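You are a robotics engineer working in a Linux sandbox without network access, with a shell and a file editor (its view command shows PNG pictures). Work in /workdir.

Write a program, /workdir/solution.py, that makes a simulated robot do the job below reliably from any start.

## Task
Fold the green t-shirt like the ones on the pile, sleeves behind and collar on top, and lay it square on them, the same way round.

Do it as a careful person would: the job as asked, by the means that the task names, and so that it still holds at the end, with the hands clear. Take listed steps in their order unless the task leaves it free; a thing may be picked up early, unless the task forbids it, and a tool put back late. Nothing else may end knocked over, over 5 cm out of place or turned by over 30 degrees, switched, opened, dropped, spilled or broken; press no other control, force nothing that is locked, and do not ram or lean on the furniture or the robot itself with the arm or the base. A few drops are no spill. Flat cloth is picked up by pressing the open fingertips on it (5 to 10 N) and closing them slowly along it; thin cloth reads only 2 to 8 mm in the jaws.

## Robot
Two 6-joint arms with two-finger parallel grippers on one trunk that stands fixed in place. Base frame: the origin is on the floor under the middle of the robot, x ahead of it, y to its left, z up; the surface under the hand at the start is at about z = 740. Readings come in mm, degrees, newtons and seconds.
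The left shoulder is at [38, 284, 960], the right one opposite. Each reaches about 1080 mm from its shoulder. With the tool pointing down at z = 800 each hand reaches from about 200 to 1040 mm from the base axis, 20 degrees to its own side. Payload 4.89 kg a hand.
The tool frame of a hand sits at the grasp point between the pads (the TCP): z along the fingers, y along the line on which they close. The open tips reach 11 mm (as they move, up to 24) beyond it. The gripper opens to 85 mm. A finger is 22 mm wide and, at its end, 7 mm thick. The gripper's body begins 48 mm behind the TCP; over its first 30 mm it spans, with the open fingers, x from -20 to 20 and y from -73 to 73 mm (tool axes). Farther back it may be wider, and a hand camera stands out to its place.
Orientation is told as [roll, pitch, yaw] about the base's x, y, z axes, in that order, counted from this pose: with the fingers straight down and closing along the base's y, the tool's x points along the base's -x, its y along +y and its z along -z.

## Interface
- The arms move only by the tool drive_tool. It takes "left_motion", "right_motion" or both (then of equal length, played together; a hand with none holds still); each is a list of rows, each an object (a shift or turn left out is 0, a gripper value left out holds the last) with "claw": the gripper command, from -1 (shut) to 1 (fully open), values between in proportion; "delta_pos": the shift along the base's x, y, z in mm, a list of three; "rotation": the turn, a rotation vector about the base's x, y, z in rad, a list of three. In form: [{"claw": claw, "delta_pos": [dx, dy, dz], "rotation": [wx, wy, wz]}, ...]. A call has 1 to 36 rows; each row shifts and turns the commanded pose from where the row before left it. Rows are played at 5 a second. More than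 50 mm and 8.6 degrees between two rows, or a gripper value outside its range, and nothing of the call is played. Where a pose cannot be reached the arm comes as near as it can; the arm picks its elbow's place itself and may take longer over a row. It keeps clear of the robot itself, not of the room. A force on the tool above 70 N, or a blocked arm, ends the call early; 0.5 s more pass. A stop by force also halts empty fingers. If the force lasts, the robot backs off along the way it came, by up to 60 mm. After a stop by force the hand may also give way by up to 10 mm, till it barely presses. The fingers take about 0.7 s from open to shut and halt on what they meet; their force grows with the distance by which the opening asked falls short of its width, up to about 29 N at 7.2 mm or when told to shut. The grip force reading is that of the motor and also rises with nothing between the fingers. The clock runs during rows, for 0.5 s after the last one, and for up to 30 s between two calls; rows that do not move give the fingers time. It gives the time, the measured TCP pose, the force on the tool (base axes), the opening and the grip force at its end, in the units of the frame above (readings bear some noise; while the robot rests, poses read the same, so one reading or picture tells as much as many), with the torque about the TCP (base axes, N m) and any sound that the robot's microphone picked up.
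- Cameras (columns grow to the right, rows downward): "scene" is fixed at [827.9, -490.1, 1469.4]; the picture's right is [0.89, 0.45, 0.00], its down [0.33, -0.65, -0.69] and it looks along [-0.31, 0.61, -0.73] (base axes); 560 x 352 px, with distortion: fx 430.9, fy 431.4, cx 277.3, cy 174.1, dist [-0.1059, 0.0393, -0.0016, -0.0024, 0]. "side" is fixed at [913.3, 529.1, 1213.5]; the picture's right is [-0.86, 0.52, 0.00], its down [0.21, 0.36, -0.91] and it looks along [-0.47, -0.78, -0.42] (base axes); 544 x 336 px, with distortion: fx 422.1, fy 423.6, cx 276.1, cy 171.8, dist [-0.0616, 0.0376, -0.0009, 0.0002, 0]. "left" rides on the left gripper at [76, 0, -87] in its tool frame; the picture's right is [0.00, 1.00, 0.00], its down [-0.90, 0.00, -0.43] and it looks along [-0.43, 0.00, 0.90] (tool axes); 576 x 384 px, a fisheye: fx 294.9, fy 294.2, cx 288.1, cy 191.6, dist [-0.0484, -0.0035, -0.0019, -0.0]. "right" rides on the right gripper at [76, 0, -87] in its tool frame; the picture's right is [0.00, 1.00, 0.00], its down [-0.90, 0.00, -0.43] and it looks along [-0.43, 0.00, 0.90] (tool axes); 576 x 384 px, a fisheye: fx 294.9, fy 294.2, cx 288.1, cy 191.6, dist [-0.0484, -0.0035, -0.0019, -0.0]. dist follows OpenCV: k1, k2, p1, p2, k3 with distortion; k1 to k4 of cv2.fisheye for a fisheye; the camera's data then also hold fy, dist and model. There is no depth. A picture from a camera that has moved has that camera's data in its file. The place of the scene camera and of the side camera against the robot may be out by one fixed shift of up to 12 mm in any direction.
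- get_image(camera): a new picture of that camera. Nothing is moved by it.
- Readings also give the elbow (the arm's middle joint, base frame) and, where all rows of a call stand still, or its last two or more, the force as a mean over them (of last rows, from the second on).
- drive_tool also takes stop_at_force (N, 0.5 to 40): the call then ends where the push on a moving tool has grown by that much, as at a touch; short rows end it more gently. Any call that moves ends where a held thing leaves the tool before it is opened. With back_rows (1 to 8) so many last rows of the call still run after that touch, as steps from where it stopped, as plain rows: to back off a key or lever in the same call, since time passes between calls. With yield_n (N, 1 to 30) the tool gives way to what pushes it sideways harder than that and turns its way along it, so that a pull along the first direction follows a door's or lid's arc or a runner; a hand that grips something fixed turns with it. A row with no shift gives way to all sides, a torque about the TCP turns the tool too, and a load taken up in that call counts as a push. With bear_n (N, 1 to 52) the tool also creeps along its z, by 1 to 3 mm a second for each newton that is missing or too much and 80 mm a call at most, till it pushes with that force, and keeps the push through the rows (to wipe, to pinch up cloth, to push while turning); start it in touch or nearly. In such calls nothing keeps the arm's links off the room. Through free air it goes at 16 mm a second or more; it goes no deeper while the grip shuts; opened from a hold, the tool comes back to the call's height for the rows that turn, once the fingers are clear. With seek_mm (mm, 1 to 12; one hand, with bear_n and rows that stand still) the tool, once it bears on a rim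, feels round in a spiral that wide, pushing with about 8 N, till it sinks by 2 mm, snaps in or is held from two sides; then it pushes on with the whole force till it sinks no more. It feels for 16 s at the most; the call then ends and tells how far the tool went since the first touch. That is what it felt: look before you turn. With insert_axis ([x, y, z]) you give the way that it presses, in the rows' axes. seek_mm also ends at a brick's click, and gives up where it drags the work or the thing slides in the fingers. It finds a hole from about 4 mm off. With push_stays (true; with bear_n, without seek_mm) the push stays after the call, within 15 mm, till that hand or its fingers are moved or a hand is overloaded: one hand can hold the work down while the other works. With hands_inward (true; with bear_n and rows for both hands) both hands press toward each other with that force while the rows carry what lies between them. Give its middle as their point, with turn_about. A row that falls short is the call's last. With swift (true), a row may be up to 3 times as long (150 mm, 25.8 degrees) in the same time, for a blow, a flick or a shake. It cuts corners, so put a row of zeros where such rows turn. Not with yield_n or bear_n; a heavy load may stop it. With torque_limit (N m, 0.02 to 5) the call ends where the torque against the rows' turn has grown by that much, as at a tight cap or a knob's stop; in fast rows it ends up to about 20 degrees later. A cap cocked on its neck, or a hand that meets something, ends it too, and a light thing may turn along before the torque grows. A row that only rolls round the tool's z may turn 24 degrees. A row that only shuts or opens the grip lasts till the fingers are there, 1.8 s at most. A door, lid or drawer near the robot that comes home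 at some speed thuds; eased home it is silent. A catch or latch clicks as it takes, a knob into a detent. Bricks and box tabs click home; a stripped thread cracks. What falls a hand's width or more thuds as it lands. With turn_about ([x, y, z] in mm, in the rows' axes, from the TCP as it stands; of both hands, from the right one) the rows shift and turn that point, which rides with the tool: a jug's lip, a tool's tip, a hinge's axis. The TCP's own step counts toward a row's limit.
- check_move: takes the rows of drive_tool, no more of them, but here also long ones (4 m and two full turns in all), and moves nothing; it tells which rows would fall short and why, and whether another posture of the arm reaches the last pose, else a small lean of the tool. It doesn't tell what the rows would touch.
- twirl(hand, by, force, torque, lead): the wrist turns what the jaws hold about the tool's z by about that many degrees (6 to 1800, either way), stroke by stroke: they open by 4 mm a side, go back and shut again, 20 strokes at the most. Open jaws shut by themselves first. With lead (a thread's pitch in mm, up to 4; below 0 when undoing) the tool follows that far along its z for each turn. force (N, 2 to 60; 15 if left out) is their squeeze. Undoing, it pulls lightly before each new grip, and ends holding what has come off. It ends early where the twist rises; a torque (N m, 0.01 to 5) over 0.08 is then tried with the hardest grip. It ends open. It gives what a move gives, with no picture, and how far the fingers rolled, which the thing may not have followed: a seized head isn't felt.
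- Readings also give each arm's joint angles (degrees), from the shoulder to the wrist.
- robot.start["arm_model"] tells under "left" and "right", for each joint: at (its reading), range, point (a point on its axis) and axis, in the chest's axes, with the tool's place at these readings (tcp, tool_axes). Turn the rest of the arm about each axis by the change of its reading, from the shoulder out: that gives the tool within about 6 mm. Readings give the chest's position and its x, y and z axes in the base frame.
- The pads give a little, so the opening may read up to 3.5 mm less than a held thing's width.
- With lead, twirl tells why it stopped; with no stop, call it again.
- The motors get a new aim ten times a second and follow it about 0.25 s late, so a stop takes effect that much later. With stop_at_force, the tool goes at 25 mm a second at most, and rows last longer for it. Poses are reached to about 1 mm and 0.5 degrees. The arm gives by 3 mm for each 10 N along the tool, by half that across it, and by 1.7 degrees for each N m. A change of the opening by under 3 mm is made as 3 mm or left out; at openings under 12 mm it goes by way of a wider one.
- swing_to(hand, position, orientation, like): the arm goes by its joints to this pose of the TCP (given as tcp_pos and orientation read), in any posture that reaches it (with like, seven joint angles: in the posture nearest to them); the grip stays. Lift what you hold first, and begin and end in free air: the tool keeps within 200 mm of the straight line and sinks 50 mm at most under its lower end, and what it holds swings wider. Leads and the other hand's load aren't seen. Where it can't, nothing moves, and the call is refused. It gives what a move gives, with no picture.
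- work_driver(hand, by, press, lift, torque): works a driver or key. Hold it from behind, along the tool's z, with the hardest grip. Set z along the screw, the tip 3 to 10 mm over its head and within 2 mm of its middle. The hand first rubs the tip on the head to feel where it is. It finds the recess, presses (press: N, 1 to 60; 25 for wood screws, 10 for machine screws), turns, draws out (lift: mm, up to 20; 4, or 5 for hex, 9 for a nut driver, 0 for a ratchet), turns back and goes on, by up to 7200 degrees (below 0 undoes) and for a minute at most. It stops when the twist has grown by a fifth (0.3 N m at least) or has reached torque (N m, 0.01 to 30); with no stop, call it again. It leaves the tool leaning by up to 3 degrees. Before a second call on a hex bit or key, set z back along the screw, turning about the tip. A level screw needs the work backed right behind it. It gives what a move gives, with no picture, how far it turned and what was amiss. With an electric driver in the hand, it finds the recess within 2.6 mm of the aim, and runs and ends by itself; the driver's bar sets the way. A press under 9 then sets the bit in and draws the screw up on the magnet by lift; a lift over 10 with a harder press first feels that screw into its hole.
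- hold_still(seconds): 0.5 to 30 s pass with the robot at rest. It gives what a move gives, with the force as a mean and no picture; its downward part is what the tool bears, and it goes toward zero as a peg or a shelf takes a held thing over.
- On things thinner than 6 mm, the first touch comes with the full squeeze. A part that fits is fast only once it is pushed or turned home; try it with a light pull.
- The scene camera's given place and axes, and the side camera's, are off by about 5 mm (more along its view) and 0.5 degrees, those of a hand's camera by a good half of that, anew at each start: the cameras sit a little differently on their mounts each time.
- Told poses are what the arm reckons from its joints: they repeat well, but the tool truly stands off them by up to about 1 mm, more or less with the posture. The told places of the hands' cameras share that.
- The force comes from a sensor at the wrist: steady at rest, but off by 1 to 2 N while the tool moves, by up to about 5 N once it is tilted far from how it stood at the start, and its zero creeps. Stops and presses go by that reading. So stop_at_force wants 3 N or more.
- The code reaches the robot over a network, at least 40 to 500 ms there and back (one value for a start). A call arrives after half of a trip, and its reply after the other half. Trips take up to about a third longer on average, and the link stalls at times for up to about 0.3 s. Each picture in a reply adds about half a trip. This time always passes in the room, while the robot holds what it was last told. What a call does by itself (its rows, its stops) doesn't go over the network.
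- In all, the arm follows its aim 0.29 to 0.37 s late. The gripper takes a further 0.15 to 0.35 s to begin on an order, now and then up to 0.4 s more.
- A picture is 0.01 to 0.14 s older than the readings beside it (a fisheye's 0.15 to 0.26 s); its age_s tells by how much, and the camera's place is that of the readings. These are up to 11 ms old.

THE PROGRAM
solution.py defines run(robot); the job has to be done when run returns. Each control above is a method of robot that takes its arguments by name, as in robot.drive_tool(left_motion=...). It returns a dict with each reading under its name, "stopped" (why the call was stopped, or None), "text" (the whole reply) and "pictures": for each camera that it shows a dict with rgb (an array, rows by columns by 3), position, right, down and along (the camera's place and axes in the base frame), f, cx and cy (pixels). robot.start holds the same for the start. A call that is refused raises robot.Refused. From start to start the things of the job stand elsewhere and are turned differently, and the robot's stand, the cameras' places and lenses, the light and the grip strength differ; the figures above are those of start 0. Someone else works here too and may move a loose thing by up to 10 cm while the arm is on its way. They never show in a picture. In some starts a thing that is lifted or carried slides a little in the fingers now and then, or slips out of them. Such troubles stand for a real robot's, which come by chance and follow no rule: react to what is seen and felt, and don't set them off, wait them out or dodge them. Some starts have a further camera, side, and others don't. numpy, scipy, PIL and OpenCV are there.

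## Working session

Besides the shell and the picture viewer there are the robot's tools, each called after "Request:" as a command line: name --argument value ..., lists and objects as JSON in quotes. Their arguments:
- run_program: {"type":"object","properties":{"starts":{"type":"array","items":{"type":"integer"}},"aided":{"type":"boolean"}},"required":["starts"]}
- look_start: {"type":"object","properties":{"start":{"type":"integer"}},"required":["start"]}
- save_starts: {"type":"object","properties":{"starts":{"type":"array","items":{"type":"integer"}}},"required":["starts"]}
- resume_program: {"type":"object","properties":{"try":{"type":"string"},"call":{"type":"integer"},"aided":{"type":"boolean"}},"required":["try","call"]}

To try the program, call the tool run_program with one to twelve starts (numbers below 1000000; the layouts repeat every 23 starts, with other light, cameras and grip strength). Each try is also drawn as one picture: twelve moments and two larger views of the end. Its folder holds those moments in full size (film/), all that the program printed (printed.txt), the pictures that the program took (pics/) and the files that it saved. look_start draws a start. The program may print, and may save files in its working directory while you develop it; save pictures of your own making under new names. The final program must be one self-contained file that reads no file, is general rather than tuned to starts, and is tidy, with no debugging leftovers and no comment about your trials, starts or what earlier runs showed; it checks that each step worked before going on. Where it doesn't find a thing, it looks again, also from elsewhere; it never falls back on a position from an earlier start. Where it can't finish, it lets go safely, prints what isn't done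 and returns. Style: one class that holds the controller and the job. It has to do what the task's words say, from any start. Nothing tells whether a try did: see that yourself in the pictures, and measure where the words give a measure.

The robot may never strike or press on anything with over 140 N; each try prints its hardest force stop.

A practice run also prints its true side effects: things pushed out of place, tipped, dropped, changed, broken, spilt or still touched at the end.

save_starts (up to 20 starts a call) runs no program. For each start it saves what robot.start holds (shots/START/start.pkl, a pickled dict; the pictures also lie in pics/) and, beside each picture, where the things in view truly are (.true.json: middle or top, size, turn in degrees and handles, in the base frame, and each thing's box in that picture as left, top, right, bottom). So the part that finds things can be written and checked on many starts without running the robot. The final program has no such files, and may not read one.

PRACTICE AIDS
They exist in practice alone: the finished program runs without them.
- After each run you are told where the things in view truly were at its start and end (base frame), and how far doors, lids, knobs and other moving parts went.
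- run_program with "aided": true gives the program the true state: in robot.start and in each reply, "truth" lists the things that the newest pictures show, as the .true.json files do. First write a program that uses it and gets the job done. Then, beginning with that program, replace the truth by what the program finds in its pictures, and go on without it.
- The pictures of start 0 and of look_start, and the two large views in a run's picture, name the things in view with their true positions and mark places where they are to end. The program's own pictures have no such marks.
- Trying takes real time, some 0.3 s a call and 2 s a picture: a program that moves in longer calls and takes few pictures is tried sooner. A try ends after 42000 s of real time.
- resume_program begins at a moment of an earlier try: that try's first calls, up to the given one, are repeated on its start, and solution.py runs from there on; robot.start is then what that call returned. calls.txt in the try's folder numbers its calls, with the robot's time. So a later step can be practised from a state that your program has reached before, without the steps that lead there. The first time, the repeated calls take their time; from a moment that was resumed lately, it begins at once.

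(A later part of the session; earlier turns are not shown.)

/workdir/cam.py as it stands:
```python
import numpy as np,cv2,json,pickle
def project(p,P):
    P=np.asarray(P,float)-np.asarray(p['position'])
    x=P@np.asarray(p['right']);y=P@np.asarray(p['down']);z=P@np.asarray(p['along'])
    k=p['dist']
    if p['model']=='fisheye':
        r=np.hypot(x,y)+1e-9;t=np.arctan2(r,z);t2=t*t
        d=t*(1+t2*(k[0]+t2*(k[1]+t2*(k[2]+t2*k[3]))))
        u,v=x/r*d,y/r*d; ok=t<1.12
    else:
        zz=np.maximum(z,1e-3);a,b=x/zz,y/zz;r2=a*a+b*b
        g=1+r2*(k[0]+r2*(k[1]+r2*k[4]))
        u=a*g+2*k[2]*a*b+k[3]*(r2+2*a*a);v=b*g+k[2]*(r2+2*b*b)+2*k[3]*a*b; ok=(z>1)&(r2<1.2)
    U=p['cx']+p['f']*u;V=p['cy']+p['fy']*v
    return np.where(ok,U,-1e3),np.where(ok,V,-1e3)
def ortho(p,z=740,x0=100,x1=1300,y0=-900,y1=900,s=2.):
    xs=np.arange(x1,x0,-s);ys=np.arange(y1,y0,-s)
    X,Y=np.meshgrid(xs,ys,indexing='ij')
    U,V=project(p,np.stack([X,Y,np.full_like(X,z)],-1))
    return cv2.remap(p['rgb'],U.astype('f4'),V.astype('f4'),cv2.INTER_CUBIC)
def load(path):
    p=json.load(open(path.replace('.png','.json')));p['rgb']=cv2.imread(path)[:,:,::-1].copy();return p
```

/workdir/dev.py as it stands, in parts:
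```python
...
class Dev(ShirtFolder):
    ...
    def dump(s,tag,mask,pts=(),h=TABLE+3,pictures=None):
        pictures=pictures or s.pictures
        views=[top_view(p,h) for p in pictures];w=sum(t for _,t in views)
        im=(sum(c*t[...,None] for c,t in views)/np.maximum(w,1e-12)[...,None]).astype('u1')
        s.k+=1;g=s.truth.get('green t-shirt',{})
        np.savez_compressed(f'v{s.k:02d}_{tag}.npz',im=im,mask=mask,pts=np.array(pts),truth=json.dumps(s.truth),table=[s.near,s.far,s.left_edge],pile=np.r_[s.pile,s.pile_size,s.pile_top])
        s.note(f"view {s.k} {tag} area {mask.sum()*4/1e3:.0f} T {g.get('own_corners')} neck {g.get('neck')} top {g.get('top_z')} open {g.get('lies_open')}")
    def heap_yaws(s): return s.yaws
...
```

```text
[83s w2136] span 220 tension 0.25 slack 0.15
[84s w2168] span 232 tension 0.05 slack 0.15
[85s w2200] span 244 tension 0.10 slack 0.15
[86s w2233] span 256 tension -0.05 slack 0.15
[88s w2262] span 268 tension -0.05 slack 0.15
[89s w2290] span 280 tension 0.40 slack 0.15
[90s w2318] span 292 tension 0.60 slack 0.15
[92s w2346] span 304 tension 2.30 slack 0.15
[97s w2473] print 0
[104s w2537] view 4 flat area 138 T [[864.0, 220.0, 752.0], [853.0, -74.0, 753.0], [534.0, -173.0, 753.0], [524.0, 270.0, 749.0]] neck [440.0, 55.0, 742.0] top 766.0 open 0.94
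[104s w2538] fit [ 873.   54. -179.] width 314 misfit 4.2 21.9 print 0
[109s w2553] left drift [ 0. -2.] error 0.02
[109s w2555] right drift [2. 2.] error 0.03
[114s w2627] pinched 3.0 mm at [849. -75. 743.   1. -10.  -0.], 2.2 mm at [ 554. -146.  743.    1.   -0.    0.]
[117s w2698] gaps 3.0 2.2
[123s w2769] view 5 side area 106 T [[868.0, 241.0, 751.0], [857.0, 42.0, 747.0], [533.0, 120.0, 767.0], [532.0, 303.0, 749.0]] neck [439.0, 96.0, 742.0] top 772.0 open 0.73
[129s w2782] left drift [2. 2.] error 0.02
[129s w2785] right drift [-2.  6.] error 0.03
[134s w2846] pinched 1.9 mm at [845. 211. 742.   1.  -0.   0.], 1.9 mm at [558. 276. 744.   1.   0.  -0.]
[138s w2933] gaps 1.9 1.9
[144s w3020] view 6 side area 62 T [[861.0, 47.0, 753.0], [842.0, 2.0, 747.0], [532.0, 81.0, 759.0], [545.0, -13.0, 769.0]] neck [442.0, 96.0, 742.0] top 778.0 open 0.44
[151s w3037] right drift [-2.  2.] error 0.02
[151s w3040] left drift [-8.  2.] error 0.02
[156s w3122] pinched 5.5 mm at [493.  17. 746.  91.   0. -10.], 3.3 mm at [485. 112. 744. -89.  -0.   0.]
[160s w3204] gaps 3.0 5.5
[167s w3292] view 7 packet area 32 T [[864.0, 44.0, 754.0], [849.0, 5.0, 746.0], [775.0, 84.0, 755.0], [723.0, 21.0, 748.0]] neck [854.0, 93.0, 754.0] top 789.0 open 0.24
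[167s w3292] packet [775.  45.   1.] [216. 177.]
[174s w3309] right drift [-2. 10.] error 0.10
[179s w3417] pinched 7.0 mm at [700.  55. 750.  91.  -0.  -1.]
[182s w3483] gaps 43.7 6.7
[185s w3590] gaps 43.7 6.7
[189s w3692] gaps 43.7 6.7
[197s w3907] view 8 done area 31 T [[834.0, -368.0, 792.0], [800.0, -409.0, 792.0], [746.0, -324.0, 810.0], [707.0, -399.0, 791.0]] neck [823.0, -347.0, 808.0] top 839.0 open 0.22

start 14: the program ran to its end; ended at 96 s after 53 calls; force stops 0; side effects: none; picture: runs/005_start14/film.png
truly, at the start (base frame, mm): green t-shirt middle [499.0, -75.0, 766.0], its own corners (two of the hem, then the upper outer ends) [[514.0, -87.0, 741.0], [497.0, -22.0, 741.0], [485.0, 19.0, 745.0], [543.0, -164.0, 741.0]], the middle of its top edge [529.0, 35.0, 741.0], 24% lying open; folded red t-shirt middle [473.0, -546.0, 771.0], turned -67.0 degrees; folded blue t-shirt middle [481.0, -539.0, 750.0], turned -69.0 degrees
truly, at the end (base frame, mm): green t-shirt middle [373.0, 18.0, 760.0], its own corners (two of the hem, then the upper outer ends) [[242.0, 62.0, 740.0], [237.0, 7.0, 738.0], [361.0, -46.0, 760.0], [275.0, 116.0, 743.0]], the middle of its top edge [362.0, -55.0, 742.0], 24% lying open
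truly, parts that move: white cake box lid flap turns from 90 (shut) to 0 (open) degrees: 0 at the start, 0 to 0 on the way, 0 at the end; white cake box lid turns from 90 (shut) to 0 (open) degrees: 0 at the start, 0 to 0 on the way, 0 at the end; white cake box left lid wing turns from 90 (shut) to 0 (open) degrees: 0 at the start, 0 to 0 on the way, 0 at the end; white cake box right lid wing turns from 90 (shut) to 0 (open) degrees: 0 at the start, 0 to 0 on the way, 0 at the end
[4s w19] table from x 244 to 948, up to y 346
[8s w37] pile at [ 468. -546.   24.], [219. 178.] mm, top 779
[8s w37] true pile {'name': 'folded red t-shirt', 'centre': [473.0, -546.0, 771.0], 'size': [189.0, 229.0, 21.0], 'yaw': -67.0, 'tilt': 0, 'foot_top_z': [761.0, 782.0]}
[8s w37] {'pile': [473.0, -546.0], 'yaws': (-80, 100), 'F2': True, 'by_collar': True, 'LEAN': 45, 'SWEEP': 20, 'NARROW': 8, 'OPENING': 26, 'INSET': 10, 'DROP': 18}
[13s w57] view 1 heap area 33 T [[514.0, -87.0, 741.0], [497.0, -22.0, 741.0], [485.0, 19.0, 745.0], [543.0, -164.0, 741.0]] neck [529.0, 35.0, 741.0] top 813.0 open 0.24
[23s w542] grabbed 8.1
[39s w1115] view 2 drawn area 38 T [[475.0, 37.0, 742.0], [475.0, -10.0, 746.0], [605.0, -41.0, 761.0], [497.0, 66.0, 749.0]] neck [626.0, -72.0, 742.0] top 792.0 open 0.26
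[39s w1115] hem depth [ 0.        -1.4142135] apart 47
[45s w1133] left drift [ 2. -2.] error 0.03
[54s w1432] pinched 3.1 mm at [491.  -4. 745. -25.  -0.   0.]
[62s w1575] view 3 drawn area 38 T [[393.0, -98.0, 742.0], [419.0, -142.0, 742.0], [578.0, -109.0, 759.0], [406.0, -85.0, 750.0]] neck [611.0, -97.0, 742.0] top 795.0 open 0.26
[62s w1575] hem depth [-1.4142135 -1.4142135] apart 51
[67s w1592] right drift [ 0. -2.] error 0.03
[72s w1713] pinched 2.9 mm at [411. -99. 744.  54.  -0.  -0.]
[79s w1869] view 4 drawn area 36 T [[274.0, -10.0, 744.0], [280.0, -65.0, 744.0], [434.0, -106.0, 757.0], [299.0, 3.0, 750.0]] neck [465.0, -115.0, 743.0] top 796.0 open 0.27
[79s w1869] hem depth [-27.071337  -9.484184] apart 55
[85s w1889] right drift [-14.  -8.] error 0.06
[91s w2149] pinched 3.1 mm at [301. -26. 747.  29.  -0.  -0.]

start 16: the program ran to its end; ended at 44 s after 26 calls; force stops 0; side effects: none; picture: runs/005_start16/film.png
truly, at the start (base frame, mm): green t-shirt middle [744.0, -60.0, 766.0], its own corners (two of the hem, then the upper outer ends) [[762.0, -65.0, 741.0], [722.0, -11.0, 741.0], [697.0, 22.0, 745.0], [817.0, -126.0, 741.0]], the middle of its top edge [731.0, 54.0, 741.0], 24% lying open; folded red t-shirt middle [613.0, -367.0, 771.0], turned -107.0 degrees; folded blue t-shirt middle [622.0, -365.0, 750.0], turned -110.0 degrees
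truly, at the end (base frame, mm): green t-shirt middle [778.0, -377.0, 772.0], its own corners (two of the hem, then the upper outer ends) [[630.0, -412.0, 795.0], [663.0, -375.0, 783.0], [728.0, -386.0, 818.0], [754.0, -393.0, 749.0]], the middle of its top edge [775.0, -271.0, 746.0], 22% lying open; folded red t-shirt middle [613.0, -367.0, 771.0], turned -107.0 degrees; folded blue t-shirt middle [622.0, -365.0, 750.0], turned -110.0 degrees; white cake box lid flap middle [607.0, -709.0, 741.0], turned to 0.0 degrees (shut 90.0, open 0.0); white cake box right lid wing middle [718.0, -822.0, 741.0], turned to 0.0 degrees (shut 90.0, open 0.0); white cake box lid middle [607.0, -825.0, 741.0], turned to 0.0 degrees (shut 90.0, open 0.0)
truly, parts that move: white cake box lid flap turns from 90 (shut) to 0 (open) degrees: 0 at the start, 0 to 0 on the way, 0 at the end; white cake box right lid wing turns from 90 (shut) to 0 (open) degrees: 0 at the start, 0 to 0 on the way, 0 at the end; white cake box lid turns from 90 (shut) to 0 (open) degrees: 0 at the start, 0 to 0 on the way, 0 at the end
[4s w19] table from x 406 to 1102, up to y -112
[9s w40] pile at [ 615. -367.  -17.], [219. 178.] mm, top 775
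[9s w40] true pile {'name': 'folded red t-shirt', 'centre': [613.0, -367.0, 771.0], 'size': [189.0, 229.0, 21.0], 'yaw': -107.0, 'tilt': 0, 'foot_top_z': [761.0, 782.0]}
[9s w40] {'pile': [613.0, -367.0], 'yaws': (0, 0), 'F2': False, 'by_collar': False, 'LEAN': 0, 'SWEEP': 45, 'NARROW': 8, 'OPENING': 34, 'INSET': 18, 'DROP': 10}
[13s w60] view 1 heap area 33 T [[762.0, -65.0, 741.0], [722.0, -11.0, 741.0], [697.0, 22.0, 745.0], [817.0, -126.0, 741.0]] neck [731.0, 54.0, 741.0] top 813.0 open 0.24
[21s w333] grabbed 6.4
[35s w973] view 2 drawn area 29 T [[630.0, -412.0, 795.0], [663.0, -375.0, 783.0], [728.0, -386.0, 818.0], [754.0, -393.0, 749.0]] neck [775.0, -271.0, 746.0] top 822.0 open 0.22
[35s w973] hem depth [-19.   6.] apart 50
[44s w1000] right drift [-14.   2.] error 0.26
Traceback (most recent call last):
  File "solution.py", line 775, in run
    try: d.job()
         ~~~~~^^
  File "solution.py", line 749, in job
    s.pinch({h:t[0] for h,t in plan.items()},mask,{h:np.zeros(2) for h in plan});s.move({h:t[1:] for h,t in plan.items()});s.let_go(list(plan))
    ~~~~~~~^^^^^^^^^^^^^^^^^^^^^^^^^^^^^^^^^^^^^^^^^^^^^^^^^^^^^^^^^^^^^^^^^^^^^
  File "solution.py", line 512, in pinch
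    drifts = {hand: self.drift_at(hand, mask, pose[:2], pose[2] + 3) for hand, pose in poses.items()}
                    ~~~~~~~~~~~~~^^^^^^^^^^^^^^^^^^^^^^^^^^^^^^^^^^^
  File "solution.py", line 505, in drift_at
    raise Setback("the cloth is not where it was seen")
<run_path>.Setback: the cloth is not where it was seen
t: 43.8
left_tcp_pos: [429.4, 279.7, 1124.8]
left_orientation: [-0.3, -0.3, 0.0]
left_wrist_force: [-0.4, 0.3, -0.3]
left_ft_torque: [-0.04, -0.05, 0.02]
left_finger_gap: 34.0
left_grasp_force: 0.0
left_joint angles: [0.8, -16.7, 0.0, 106.8, 90.5, 89.7, 0.8]
left_elbow: [-61.8, 414.9, 1366.7]
right_tcp_pos: [659.8, -396.5, 849.5]
right_orientation: [0.3, -0.3, 127.5]
right_wrist_force: [-0.3, -0.3, 0.7]
right_ft_torque: [0.03, -0.02, 0.02]
right_finger_gap: 34.0
right_grasp_force: 0.1
right_joint angles: [-10.7, 25.8, 0.0, 103.9, 129.3, 90.0, -138.1]
right_elbow: [243.0, -447.1, 1343.0]
left joints allow a turn about the tool's z of: [170.0, -170.0]
right joints allow a turn about the tool's z of: [310.0, -30.0]
chest position: [-0.2, -0.1, 959.9]
chest axes: [[1.0, 0.0001, 0.0], [-0.0001, 1.0, 0.0], [0.0, 0.0, 1.0]]

start 17: the program ran to its end; ended at 128 s after 53 calls; force stops 0; side effects: none; picture: runs/005_start17/film.png
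truly, at the start (base frame, mm): green t-shirt middle [615.0, -71.0, 766.0], its own corners (two of the hem, then the upper outer ends) [[632.0, -77.0, 741.0], [597.0, -20.0, 741.0], [575.0, 16.0, 745.0], [682.0, -143.0, 741.0]], the middle of its top edge [612.0, 44.0, 741.0], 24% lying open; folded red t-shirt middle [494.0, -376.0, 771.0], turned -65.0 degrees; folded blue t-shirt middle [502.0, -370.0, 750.0], turned -68.0 degrees
truly, at the end (base frame, mm): green t-shirt middle [412.0, -6.0, 760.0], its own corners (two of the hem, then the upper outer ends) [[302.0, -47.0, 742.0], [298.0, -95.0, 750.0], [428.0, -73.0, 762.0], [339.0, 72.0, 748.0]], the middle of its top edge [387.0, -72.0, 767.0], 22% lying open; folded red t-shirt middle [494.0, -376.0, 771.0], turned -65.0 degrees; folded blue t-shirt middle [502.0, -370.0, 750.0], turned -68.0 degrees
truly, parts that move: white cake box lid flap turns from 90 (shut) to 0 (open) degrees: 0 at the start, 0 to 0 on the way, 0 at the end
[5s w28] table from x 298 to 990, up to y 384
[13s w55] pile at [ 488. -383.   26.], [218. 176.] mm, top 769
[13s w55] true pile {'name': 'folded red t-shirt', 'centre': [494.0, -376.0, 771.0], 'size': [189.0, 229.0, 21.0], 'yaw': -65.0, 'tilt': 0, 'foot_top_z': [761.0, 782.0]}
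[13s w55] {'pile': [494.0, -376.0], 'yaws': (0, 90), 'F2': True, 'by_collar': False, 'LEAN': 45, 'SWEEP': 40, 'NARROW': 8, 'OPENING': 34, 'INSET': 18, 'DROP': 18}
[17s w74] view 1 heap area 34 T [[632.0, -77.0, 741.0], [597.0, -20.0, 741.0], [575.0, 16.0, 745.0], [682.0, -143.0, 741.0]] neck [612.0, 44.0, 741.0] top 813.0 open 0.24
[27s w354] grabbed 7.2
[42s w1027] view 2 drawn area 34 T [[533.0, 42.0, 742.0], [496.0, 40.0, 746.0], [620.0, -28.0, 762.0], [628.0, 120.0, 748.0]] neck [590.0, 0.0, 771.0] top 805.0 open 0.23
[42s w1027] hem depth [20.210636  4.656854] apart 37
[52s w1051] right drift [6. 4.] error 0.02
[64s w1372] pinched 4.9 mm at [513.  40. 745.  90.  -0.   0.]
[74s w1573] view 3 drawn area 32 T [[373.0, 48.0, 742.0], [337.0, 36.0, 744.0], [458.0, -27.0, 762.0], [475.0, 132.0, 748.0]] neck [428.0, 0.0, 769.0] top 805.0 open 0.23
[74s w1573] hem depth [16.429554  6.      ] apart 38
[82s w1595] left drift [2. 6.] error 0.03
[93s w2018] pinched 4.9 mm at [349.  40. 744. -79.  -0.   0.]
[102s w2229] view 4 drawn area 30 T [[334.0, 37.0, 742.0], [303.0, 3.0, 745.0], [427.0, -32.0, 762.0], [427.0, 130.0, 748.0]] neck [393.0, -9.0, 769.0] top 805.0 open 0.22
[102s w2229] hem depth [  4.064495 -22.043478] apart 46
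[110s w2252] left drift [-14.  12.] error 0.09
[122s w2557] pinched 5.2 mm at [325.   8. 745. -55.  -0.  -0.]

start 19: the program ran to its end; ended at 249 s after 137 calls; force stops 0; side effects: none; picture: runs/005_start19/film.png
truly, at the start (base frame, mm): green t-shirt middle [720.0, 63.0, 766.0], its own corners (two of the hem, then the upper outer ends) [[739.0, 60.0, 741.0], [694.0, 109.0, 741.0], [665.0, 140.0, 745.0], [800.0, 5.0, 741.0]], the middle of its top edge [696.0, 175.0, 741.0], 24% lying open; folded red t-shirt middle [730.0, -425.0, 771.0], turned -87.0 degrees; folded blue t-shirt middle [741.0, -420.0, 750.0], turned -90.0 degrees
truly, at the end (base frame, mm): green t-shirt middle [669.0, -434.0, 804.0], its own corners (two of the hem, then the upper outer ends) [[702.0, -400.0, 797.0], [761.0, -494.0, 790.0], [692.0, -410.0, 815.0], [614.0, -395.0, 790.0]], the middle of its top edge [781.0, -407.0, 798.0], 21% lying open; folded red t-shirt middle [730.0, -425.0, 771.0], turned -87.0 degrees; folded blue t-shirt middle [741.0, -420.0, 750.0], turned -90.0 degrees; white cake box lid flap middle [607.0, -659.0, 741.0], turned to 0.0 degrees (shut 90.0, open 0.0); white cake box right lid wing middle [718.0, -772.0, 741.0], turned to 0.0 degrees (shut 90.0, open 0.0); white cake box lid middle [607.0, -775.0, 741.0], turned to 0.0 degrees (shut 90.0, open 0.0); white cake box left lid wing middle [496.0, -772.0, 741.0], turned to 0.0 degrees (shut 90.0, open 0.0)
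truly, parts that move: white cake box lid flap turns from 90 (shut) to 0 (open) degrees: 0 at the start, 0 to 0 on the way, 0 at the end; white cake box right lid wing turns from 90 (shut) to 0 (open) degrees: 0 at the start, 0 to 0 on the way, 0 at the end; white cake box lid turns from 90 (shut) to 0 (open) degrees: 0 at the start, 0 to 0 on the way, 0 at the end; white cake box left lid wing turns from 90 (shut) to 0 (open) degrees: 0 at the start, 0 to 0 on the way, 0 at the end
02
[110s w2560] pinched 1.5 mm at [427. 136. 745. -71.  -1.   0.], 3.6 mm at [489. -14. 742. 109.   0.  -0.]
[115s w2663] span 220 tension 0.45 slack -0.05
[116s w2685] span 232 tension 0.20 slack -0.05
[118s w2706] span 244 tension 0.20 slack -0.05
[119s w2726] span 256 tension 0.00 slack -0.05
[121s w2747] span 268 tension -0.15 slack -0.05
[122s w2768] span 280 tension -0.30 slack -0.05
[124s w2786] span 292 tension -0.10 slack -0.05
[125s w2805] span 304 tension 0.30 slack -0.05
[126s w2828] span 316 tension 0.70 slack -0.05
[128s w2854] span 328 tension 0.85 slack -0.05
[129s w2879] span 340 tension 2.10 slack -0.05
[134s w2987] print 0
[142s w3048] view 5 flat area 126 T [[824.0, 127.0, 757.0], [830.0, -155.0, 751.0], [534.0, -218.0, 751.0], [607.0, 155.0, 741.0]] neck [464.0, 12.0, 742.0] top 775.0 open 0.84
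[142s w3048] fit [859. -20. 178.] width 300 misfit 2.7 14.1 print 0
[150s w3068] right drift [-2.  2.] error 0.02
[150s w3070] left drift [0. 0.] error 0.03
[156s w3127] pinched 2.0 mm at [ 826. -141.  744.   -2.   -0.    0.], 2.4 mm at [ 557. -195.  743.   -2.   -0.    1.]
[159s w3180] gaps 2.4 2.0
[166s w3273] view 6 side area 100 T [[824.0, 128.0, 757.0], [845.0, -59.0, 759.0], [549.0, 2.0, 770.0], [607.0, 155.0, 741.0]] neck [465.0, 11.0, 742.0] top 784.0 open 0.66
[172s w3290] left drift [2. 4.] error 0.02
[172s w3293] right drift [2. 2.] error 0.03
[178s w3384] pinched 2.0 mm at [837. 105. 746.  -2.  -0.  -0.], 4.1 mm at [594. 154. 743.  -2.  -0.  -0.]
[181s w3462] gaps 2.0 4.1
[190s w3642] view 7 side area 69 T [[812.0, 40.0, 774.0], [843.0, -63.0, 759.0], [557.0, -6.0, 762.0], [601.0, 40.0, 762.0]] neck [466.0, 10.0, 742.0] top 784.0 open 0.47
[197s w3664] right drift [4. 2.] error 0.02
[197s w3667] left drift [0. 6.] error 0.02
[202s w3833] pinched 4.4 mm at [517. -81. 743.  88.  -0.  -0.], 6.0 mm at [507.  57. 745. -92.   0.   0.]
[206s w3934] gaps 2.0 4.4
[214s w4063] view 8 packet area 36 T [[822.0, 50.0, 754.0], [865.0, -69.0, 758.0], [776.0, -4.0, 745.0], [705.0, 35.0, 762.0]] neck [840.0, -7.0, 778.0] top 792.0 open 0.26
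[214s w4063] packet [777. -29. 358.] [221. 193.]
[222s w4082] right drift [8. 2.] error 0.02
[227s w4158] pinched 3.6 mm at [841. -28. 743.  88.  -0.   0.]
[230s w4224] gaps 43.5 3.6
[234s w4296] gaps 43.5 3.6
[238s w4379] gaps 43.5 3.6
[247s w4516] view 9 done area 30 T [[702.0, -400.0, 797.0], [761.0, -494.0, 790.0], [692.0, -410.0, 815.0], [614.0, -395.0, 790.0]] neck [781.0, -407.0, 798.0] top 839.0 open 0.21

start 21: the program ran to its end; ended at 102 s after 53 calls; force stops 0; side effects: tee pile was pushed out of place; picture: runs/005_start21/film.png
truly, at the start (base frame, mm): green t-shirt middle [517.0, -80.0, 766.0], its own corners (two of the hem, then the upper outer ends) [[534.0, -88.0, 741.0], [502.0, -29.0, 741.0], [482.0, 8.0, 745.0], [580.0, -156.0, 741.0]], the middle of its top edge [521.0, 35.0, 741.0], 24% lying open; folded red t-shirt middle [547.0, -320.0, 771.0], turned -84.0 degrees; folded blue t-shirt middle [558.0, -312.0, 750.0], turned -87.0 degrees
truly, at the end (base frame, mm): green t-shirt middle [534.0, -311.0, 766.0], its own corners (two of the hem, then the upper outer ends) [[483.0, -409.0, 751.0], [544.0, -450.0, 772.0], [567.0, -250.0, 742.0], [482.0, -444.0, 745.0]], the middle of its top edge [584.0, -289.0, 748.0], 24% lying open; folded blue t-shirt middle [623.0, -406.0, 750.0], turned -55.0 degrees; folded red t-shirt middle [662.0, -424.0, 771.0], turned -32.0 degrees; white cake box lid flap middle [407.0, -709.0, 741.0], turned to 0.0 degrees (shut 90.0, open 0.0); white cake box right lid wing middle [518.0, -822.0, 741.0], turned to 0.0 degrees (shut 90.0, open 0.0); white cake box lid middle [407.0, -825.0, 741.0], turned to 0.0 degrees (shut 90.0, open 0.0)
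truly, parts that move: white cake box lid flap turns from 90 (shut) to 0 (open) degrees: 0 at the start, 0 to 0 on the way, 0 at the end; white cake box right lid wing turns from 90 (shut) to 0 (open) degrees: 0 at the start, 0 to 0 on the way, 0 at the end; white cake box lid turns from 90 (shut) to 0 (open) degrees: 0 at the start, 0 to 0 on the way, 0 at the end
eft drift [2. 0.] error 0.03
[49s w1354] pinched 4.0 mm at [531.  15. 746. -18.  -0.  -0.]
[56s w1515] view 3 drawn area 38 T [[436.0, -95.0, 749.0], [462.0, -148.0, 742.0], [603.0, -44.0, 741.0], [408.0, -87.0, 741.0]] neck [585.0, -102.0, 746.0] top 798.0 open 0.26
[56s w1515] hem depth [17.036306  1.      ] apart 59
[62s w1533] right drift [4. 2.] error 0.04
[73s w1958] pinched 4.8 mm at [ 483. -130.  745.    5.   -0.   -0.]
[79s w2142] view 4 drawn area 38 T [[431.0, -270.0, 750.0], [474.0, -308.0, 745.0], [567.0, -149.0, 741.0], [410.0, -277.0, 741.0]] neck [572.0, -207.0, 746.0] top 799.0 open 0.25
[79s w2142] hem depth [19.046898 -1.      ] apart 57
[85s w2161] right drift [6. 6.] error 0.07
[95s w2527] pinched 6.0 mm at [ 491. -282.  745.   26.   -0.    0.]
Traceback (most recent call last):
  File "solution.py", line 775, in run
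    try: d.job()
         ~~~~~^^
  File "solution.py", line 749, in job
    s.pinch({h:t[0] for h,t in plan.items()},mask,{h:np.zeros(2) for h in plan});s.move({h:t[1:] for h,t in plan.items()});s.let_go(list(plan))
                                                                                                                           ~~~~~~~~^^^^^^^^^^^^
  File "solution.py", line 531, in let_go
    self.move({hand: [self.above(hand, pose + [*shift, 0, 0, 0, 0], height) for height in (0, 30, 90)]
    ~~~~~~~~~^^^^^^^^^^^^^^^^^^^^^^^^^^^^^^^^^^^^^^^^^^^^^^^^^^^^^^^^^^^^^^^^^^^^^^^^^^^^^^^^^^^^^^^^^
  File "solution.py", line 255, in move
    raise Setback("a hand did not get where it was sent")
<run_path>.Setback: a hand did not get where it was sent
t: 101.6
left_tcp_pos: [430.0, 279.7, 1124.6]
left_orientation: [0.0, 0.1, 0.0]
left_wrist_force: [0.9, 0.0, -0.3]
left_ft_torque: [-0.01, 0.11, -0.01]
left_finger_gap: 26.4
left_grasp_force: 0.1
left_joint angles: [1.0, -16.3, 0.0, 106.5, 90.0, 90.0, 0.9]
left_elbow: [-59.0, 414.9, 1368.0]
right_tcp_pos: [550.2, -418.7, 861.8]
right_orientation: [0.0, 0.1, 26.8]
right_wrist_force: [-0.2, -0.2, -0.4]
right_ft_torque: [0.01, -0.01, -0.01]
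right_finger_gap: 22.0
right_grasp_force: 0.1
right_joint angles: [-15.6, 12.1, 0.0, 121.8, 133.8, 90.1, -42.4]
right_elbow: [147.9, -437.0, 1375.8]
right joints allow a turn about the tool's z of: [210.0, -130.0]
chest position: [-0.0, -0.2, 960.1]
chest axes: [[1.0, 0.0, -0.0001], [0.0, 1.0, 0.0001], [0.0001, -0.0001, 1.0]]
```

```bash
cd /workdir
cat > view.py <<'E'
import sys,json,numpy as np,cv2
# view.py out cols size half files...
out,cols,size,half=sys.argv[1],int(sys.argv[2]),int(sys.argv[3]),int(sys.argv[4]);ims=[]
for f in sys.argv[5:]:
    d=np.load(f);m=d['mask'];im=d['im'][...,::-1].copy();r,c=np.nonzero(m);cr,cc=(r.min()+r.max())/2,(c.min()+c.max())/2
    k=size/half # px per cell
    M=np.array([[-k,0,size/2+k*cc],[0,-k,size/2+k*cr]]);o=cv2.warpAffine(im,M,(size,size),flags=cv2.INTER_CUBIC)
    g=np.median(im[m],0).max();o=cv2.convertScaleAbs(o,alpha=min(2.2,165/g))
    px=lambda p:tuple(int(v) for v in M@[(p[1]+900)/2,(p[0]-100)/2,1])
    T=json.loads(str(d['truth'])).get('green t-shirt')
    if T:
        for p,col in zip(T['own_corners']+[T['neck']],[(0,0,255),(255,0,255),(255,0,0),(255,255,0),(0,0,0)]): cv2.circle(o,px(p),3,col,1)
    for p in d['pts']: cv2.drawMarker(o,px(p),(0,255,255),0,7,1)
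    cv2.putText(o,f.split('/')[-2].replace('_start','.')+' '+f.split('/')[-1][:-4],(3,12),0,.42,(255,0,0),1);ims.append(o)
while len(ims)%cols: ims.append(np.zeros_like(ims[0]))
cv2.imwrite(out,np.vstack([np.hstack(ims[i:i+cols]) for i in range(0,len(ims),cols)]),[1,90])
E
python3 view.py tmp/a.jpg 4 340 400 runs/005_start*/v02*.npz
python3 view.py tmp/b.jpg 5 300 540 runs/005_start13/v0[4-8]*.npz runs/005_start19/v0[5-9]*.npz runs/005_start10/v0[4-8]*.npz
```

```text
(no output)
```

View /workdir/tmp/a.jpg

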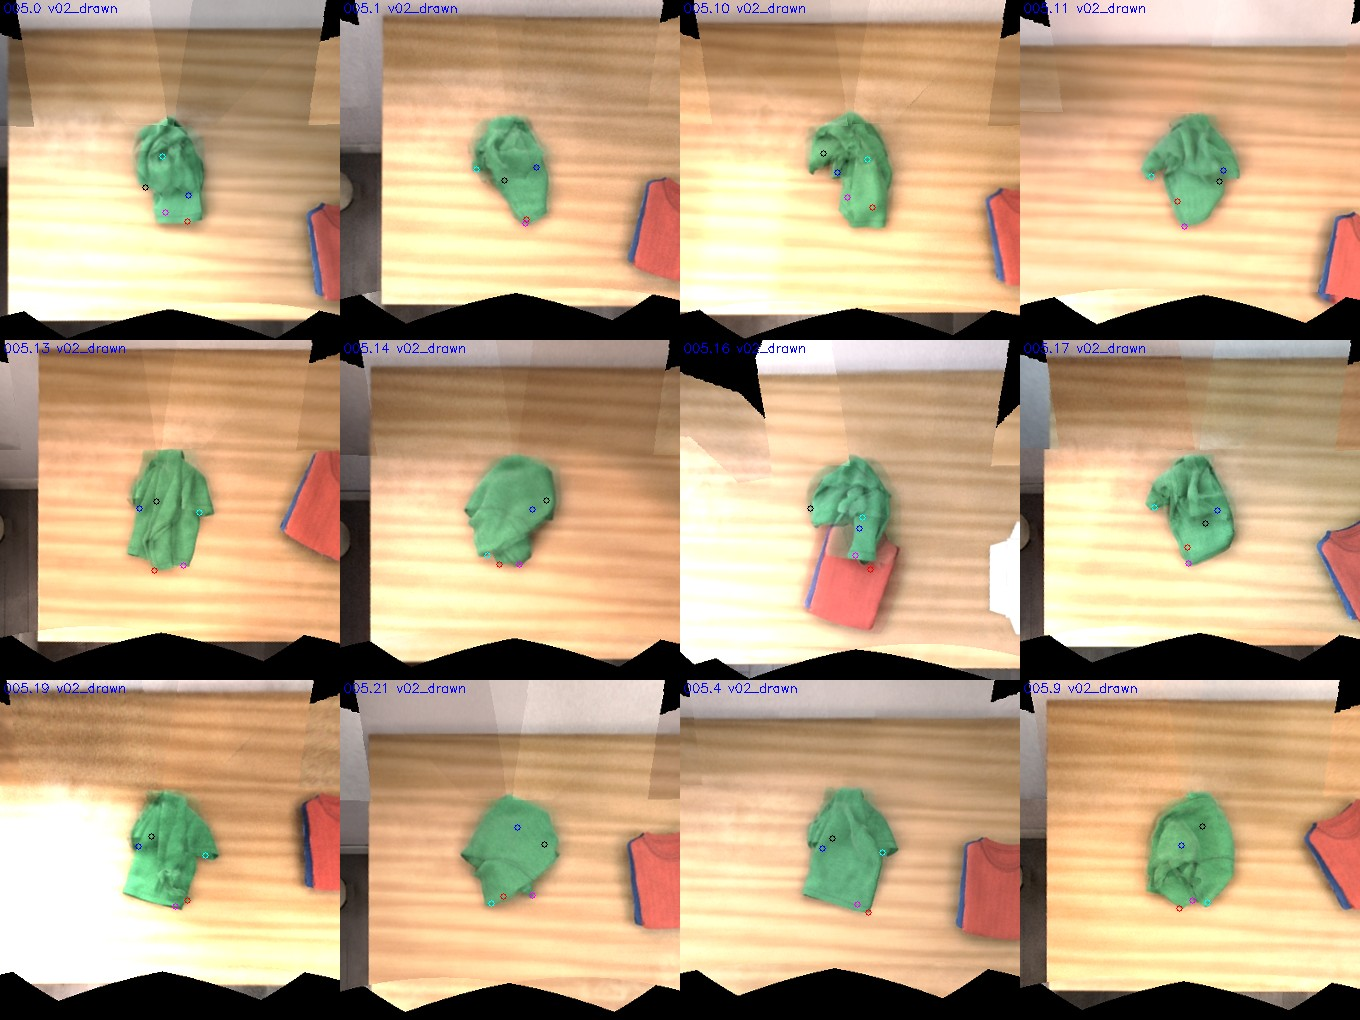

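View /workdir/tmp/b.jpg

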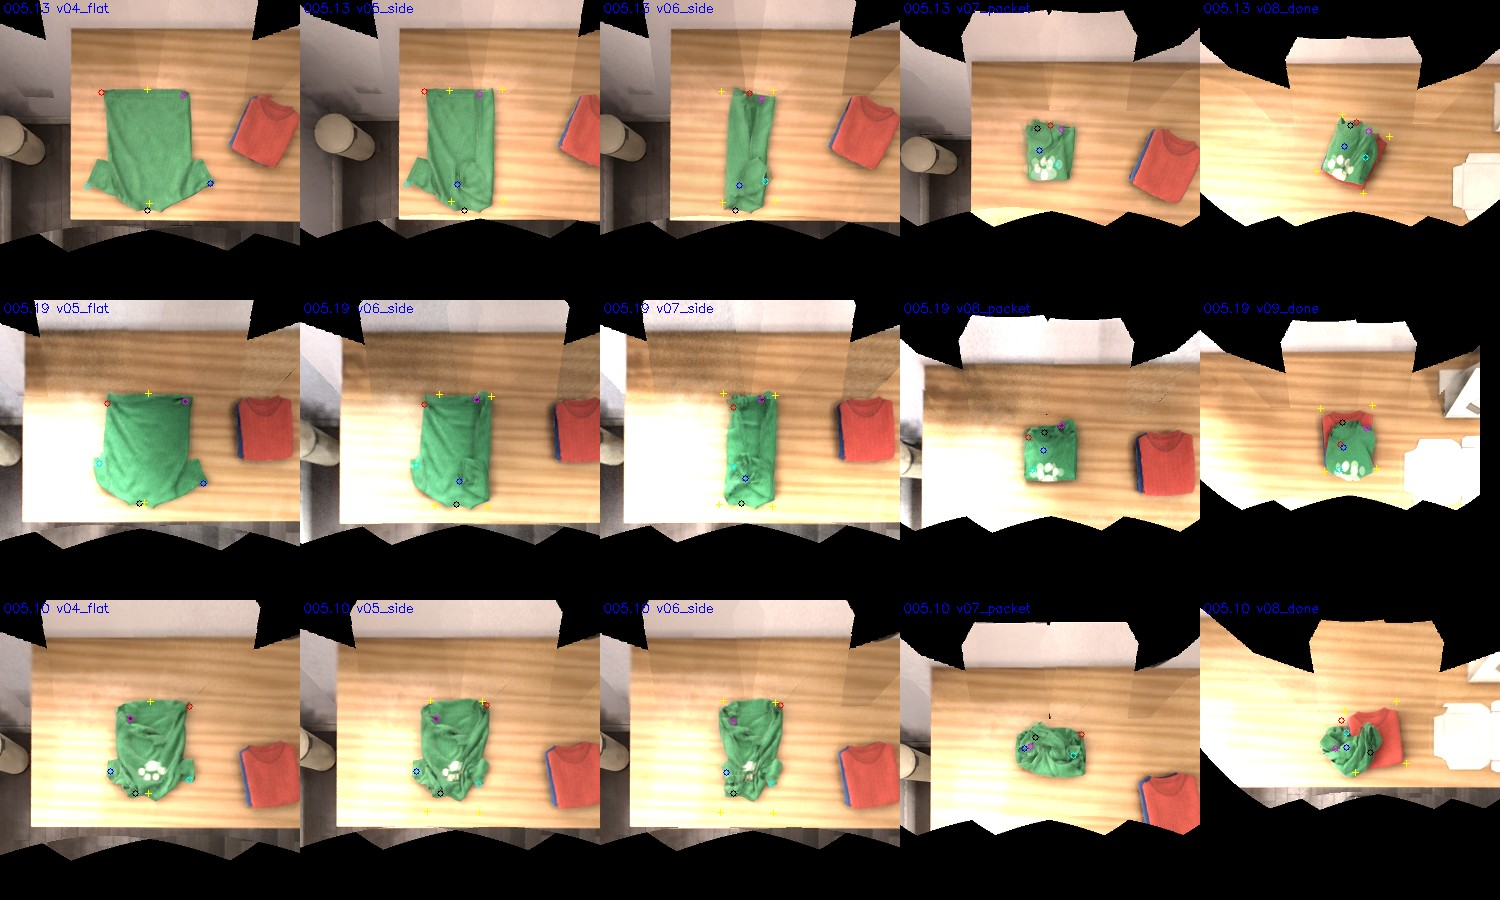

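```bash
cd /workdir; python3 view.py tmp/b.jpg 4 380 460 runs/005_start13/v0[4-6]*.npz runs/005_start9/v04*.npz runs/005_start19/v0[5-7]*.npz;  python3 view.py tmp/c.jpg 4 380 300 runs/005_start13/v0[7-8]*.npz runs/005_start19/v0[8-9]*.npz; python3 -c "
import cv2,numpy as np
cv2.imwrite('tmp/b.jpg',np.vstack([cv2.imread('tmp/b.jpg'),cv2.imread('tmp/c.jpg')]),[1,90])"; ls runs/005_start13/pics/*.png | xargs -n1 basename | tr '\n' ' '; ls runs/005_start13/film
```

```text
000_left.png 000_right.png 000_scene.png 000_side.png 002_left.png 003_right.png 005_left.png 006_right.png 009_right.png 011_right.png 014_left.png 015_right.png 027_left.png 028_right.png 032_right.png 042_left.png 043_right.png 045_left.png 046_right.png 064_left.png 065_right.png 070_left.png 071_right.png 073_left.png 074_right.png 080_scene.png 081_side.png 082_left.png 083_right.png 088_left.png 089_right.png 091_left.png 092_right.png 097_scene.png 098_side.png 099_left.png 100_right.png 104_left.png 105_right.png 108_right.png 109_left.png 114_scene.png 115_side.png 116_right.png 117_left.png 121_left.png 122_right.png 126_right.png 131_scene.png 132_side.png 134_scene.png 135_side.png 137_scene.png 138_side.png 142_right.png 144_right.png 145_scene.png 146_side.png 00_0s.png
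01_19s.png
02_40s.png
03_52s.png
04_78s.png
05_97s.png
06_117s.png
07_131s.png
08_160s.png
09_171s.png
10_185s.png
11_198s.png
```

View /workdir/tmp/b.jpg

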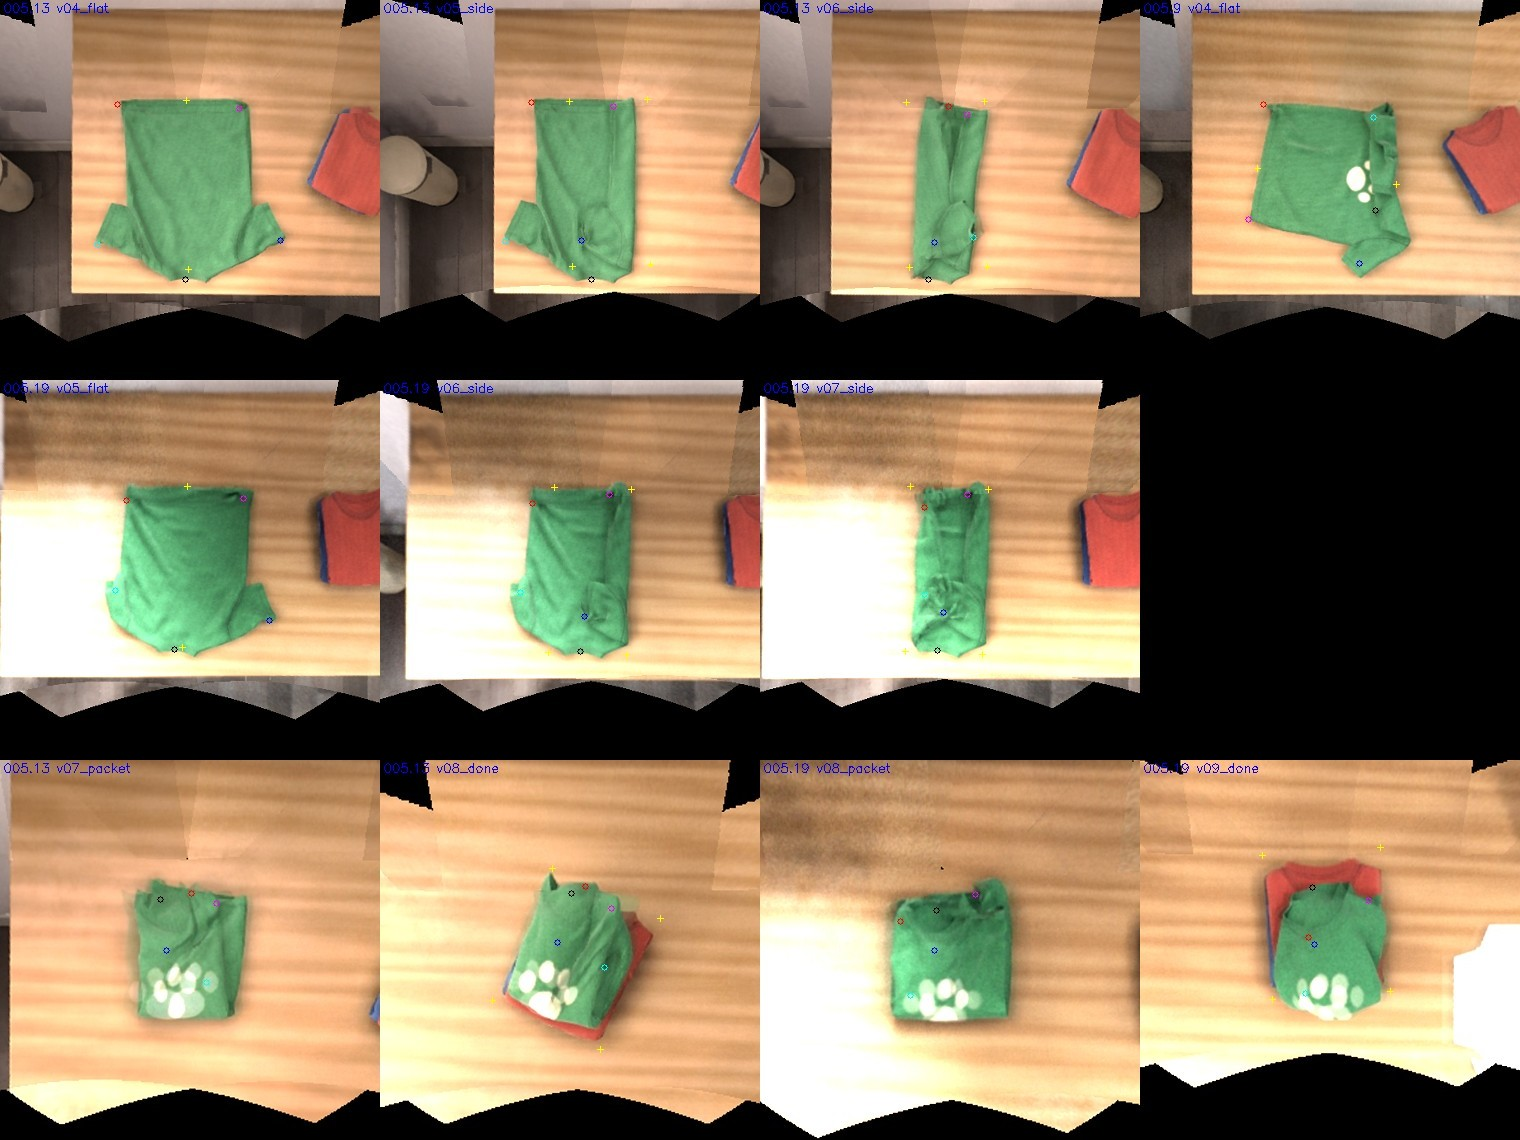

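```bash
cd /workdir; cat > crop.py <<'E'
import sys,json,cv2,numpy as np
from cam import *
# crop.py out cols size halfmm  file:x,y,z ...   crop round a projected base point
out,cols,size,half=sys.argv[1],int(sys.argv[2]),int(sys.argv[3]),float(sys.argv[4]);ims=[]
for a in sys.argv[5:]:
    f,p=a.split(':');p=np.array(p.split(','),float);J=json.load(open(f.replace('.png','.json')));im=cv2.imread(f)
    r=p-np.array(J['position']);x,y,z=(r@np.array(J[k]) for k in('right','down','along'));u,v=J['cx']+J['f']*x/z,J['cy']+J['f']*y/z;k=size/2/(J['f']*half/z)
    o=cv2.warpAffine(im,np.array([[k,0,size/2-k*u],[0,k,size*.375-k*v]]),(size,int(size*.75)),flags=cv2.INTER_CUBIC)
    cv2.putText(o,f.split('/')[1].replace('_start','.')+' '+f.split('/')[-1][:-4],(3,12),0,.42,(0,255,255),1);ims.append(o)
while len(ims)%cols: ims.append(np.zeros_like(ims[0]))
cv2.imwrite(out,np.vstack([np.hstack(ims[i:i+cols]) for i in range(0,len(ims),cols)]),[1,90])
E
P=runs/005_start13/pics; python3 crop.py tmp/a.jpg 4 380 260 $P/080_scene.png:680,40,760 $P/081_side.png:680,40,760 $P/097_scene.png:680,40,760 $P/098_side.png:680,40,760 $P/114_scene.png:750,40,760 $P/115_side.png:750,40,760 $P/131_scene.png:830,50,880 $P/132_side.png:830,50,880 $P/134_scene.png:780,-380,900 $P/137_scene.png:720,-354,800 $P/145_scene.png:720,-354,800 $P/146_side.png:720,-354,800
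```

```text
(no output)
```

View /workdir/tmp/a.jpg

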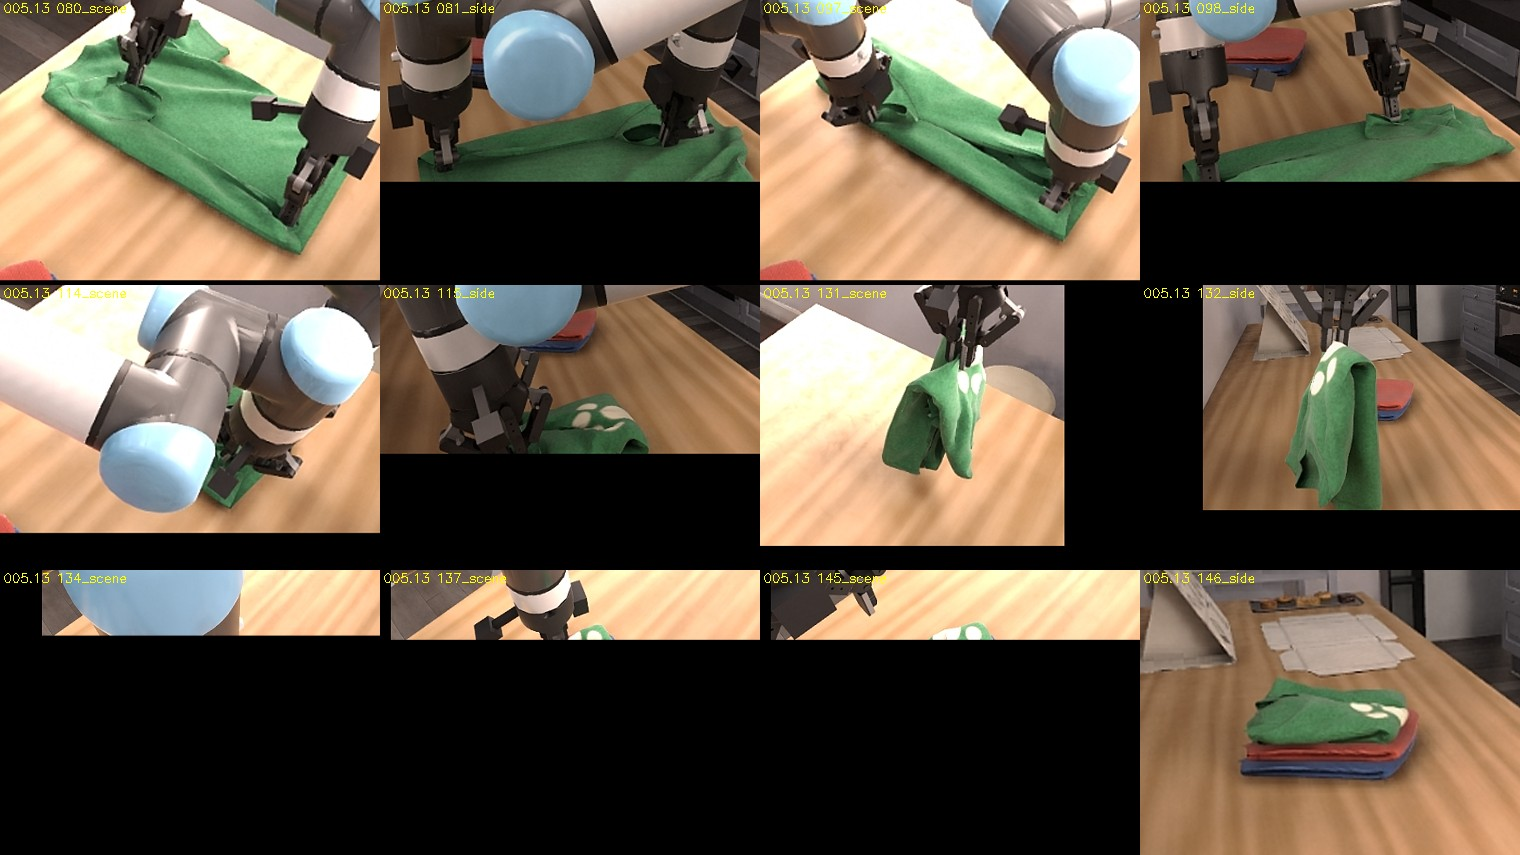

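```bash
cd /workdir; python3 view.py tmp/a.jpg 3 500 170 runs/005_start{0,1,4,13,14,9}/v01*.npz
```

```text
(no output)
```

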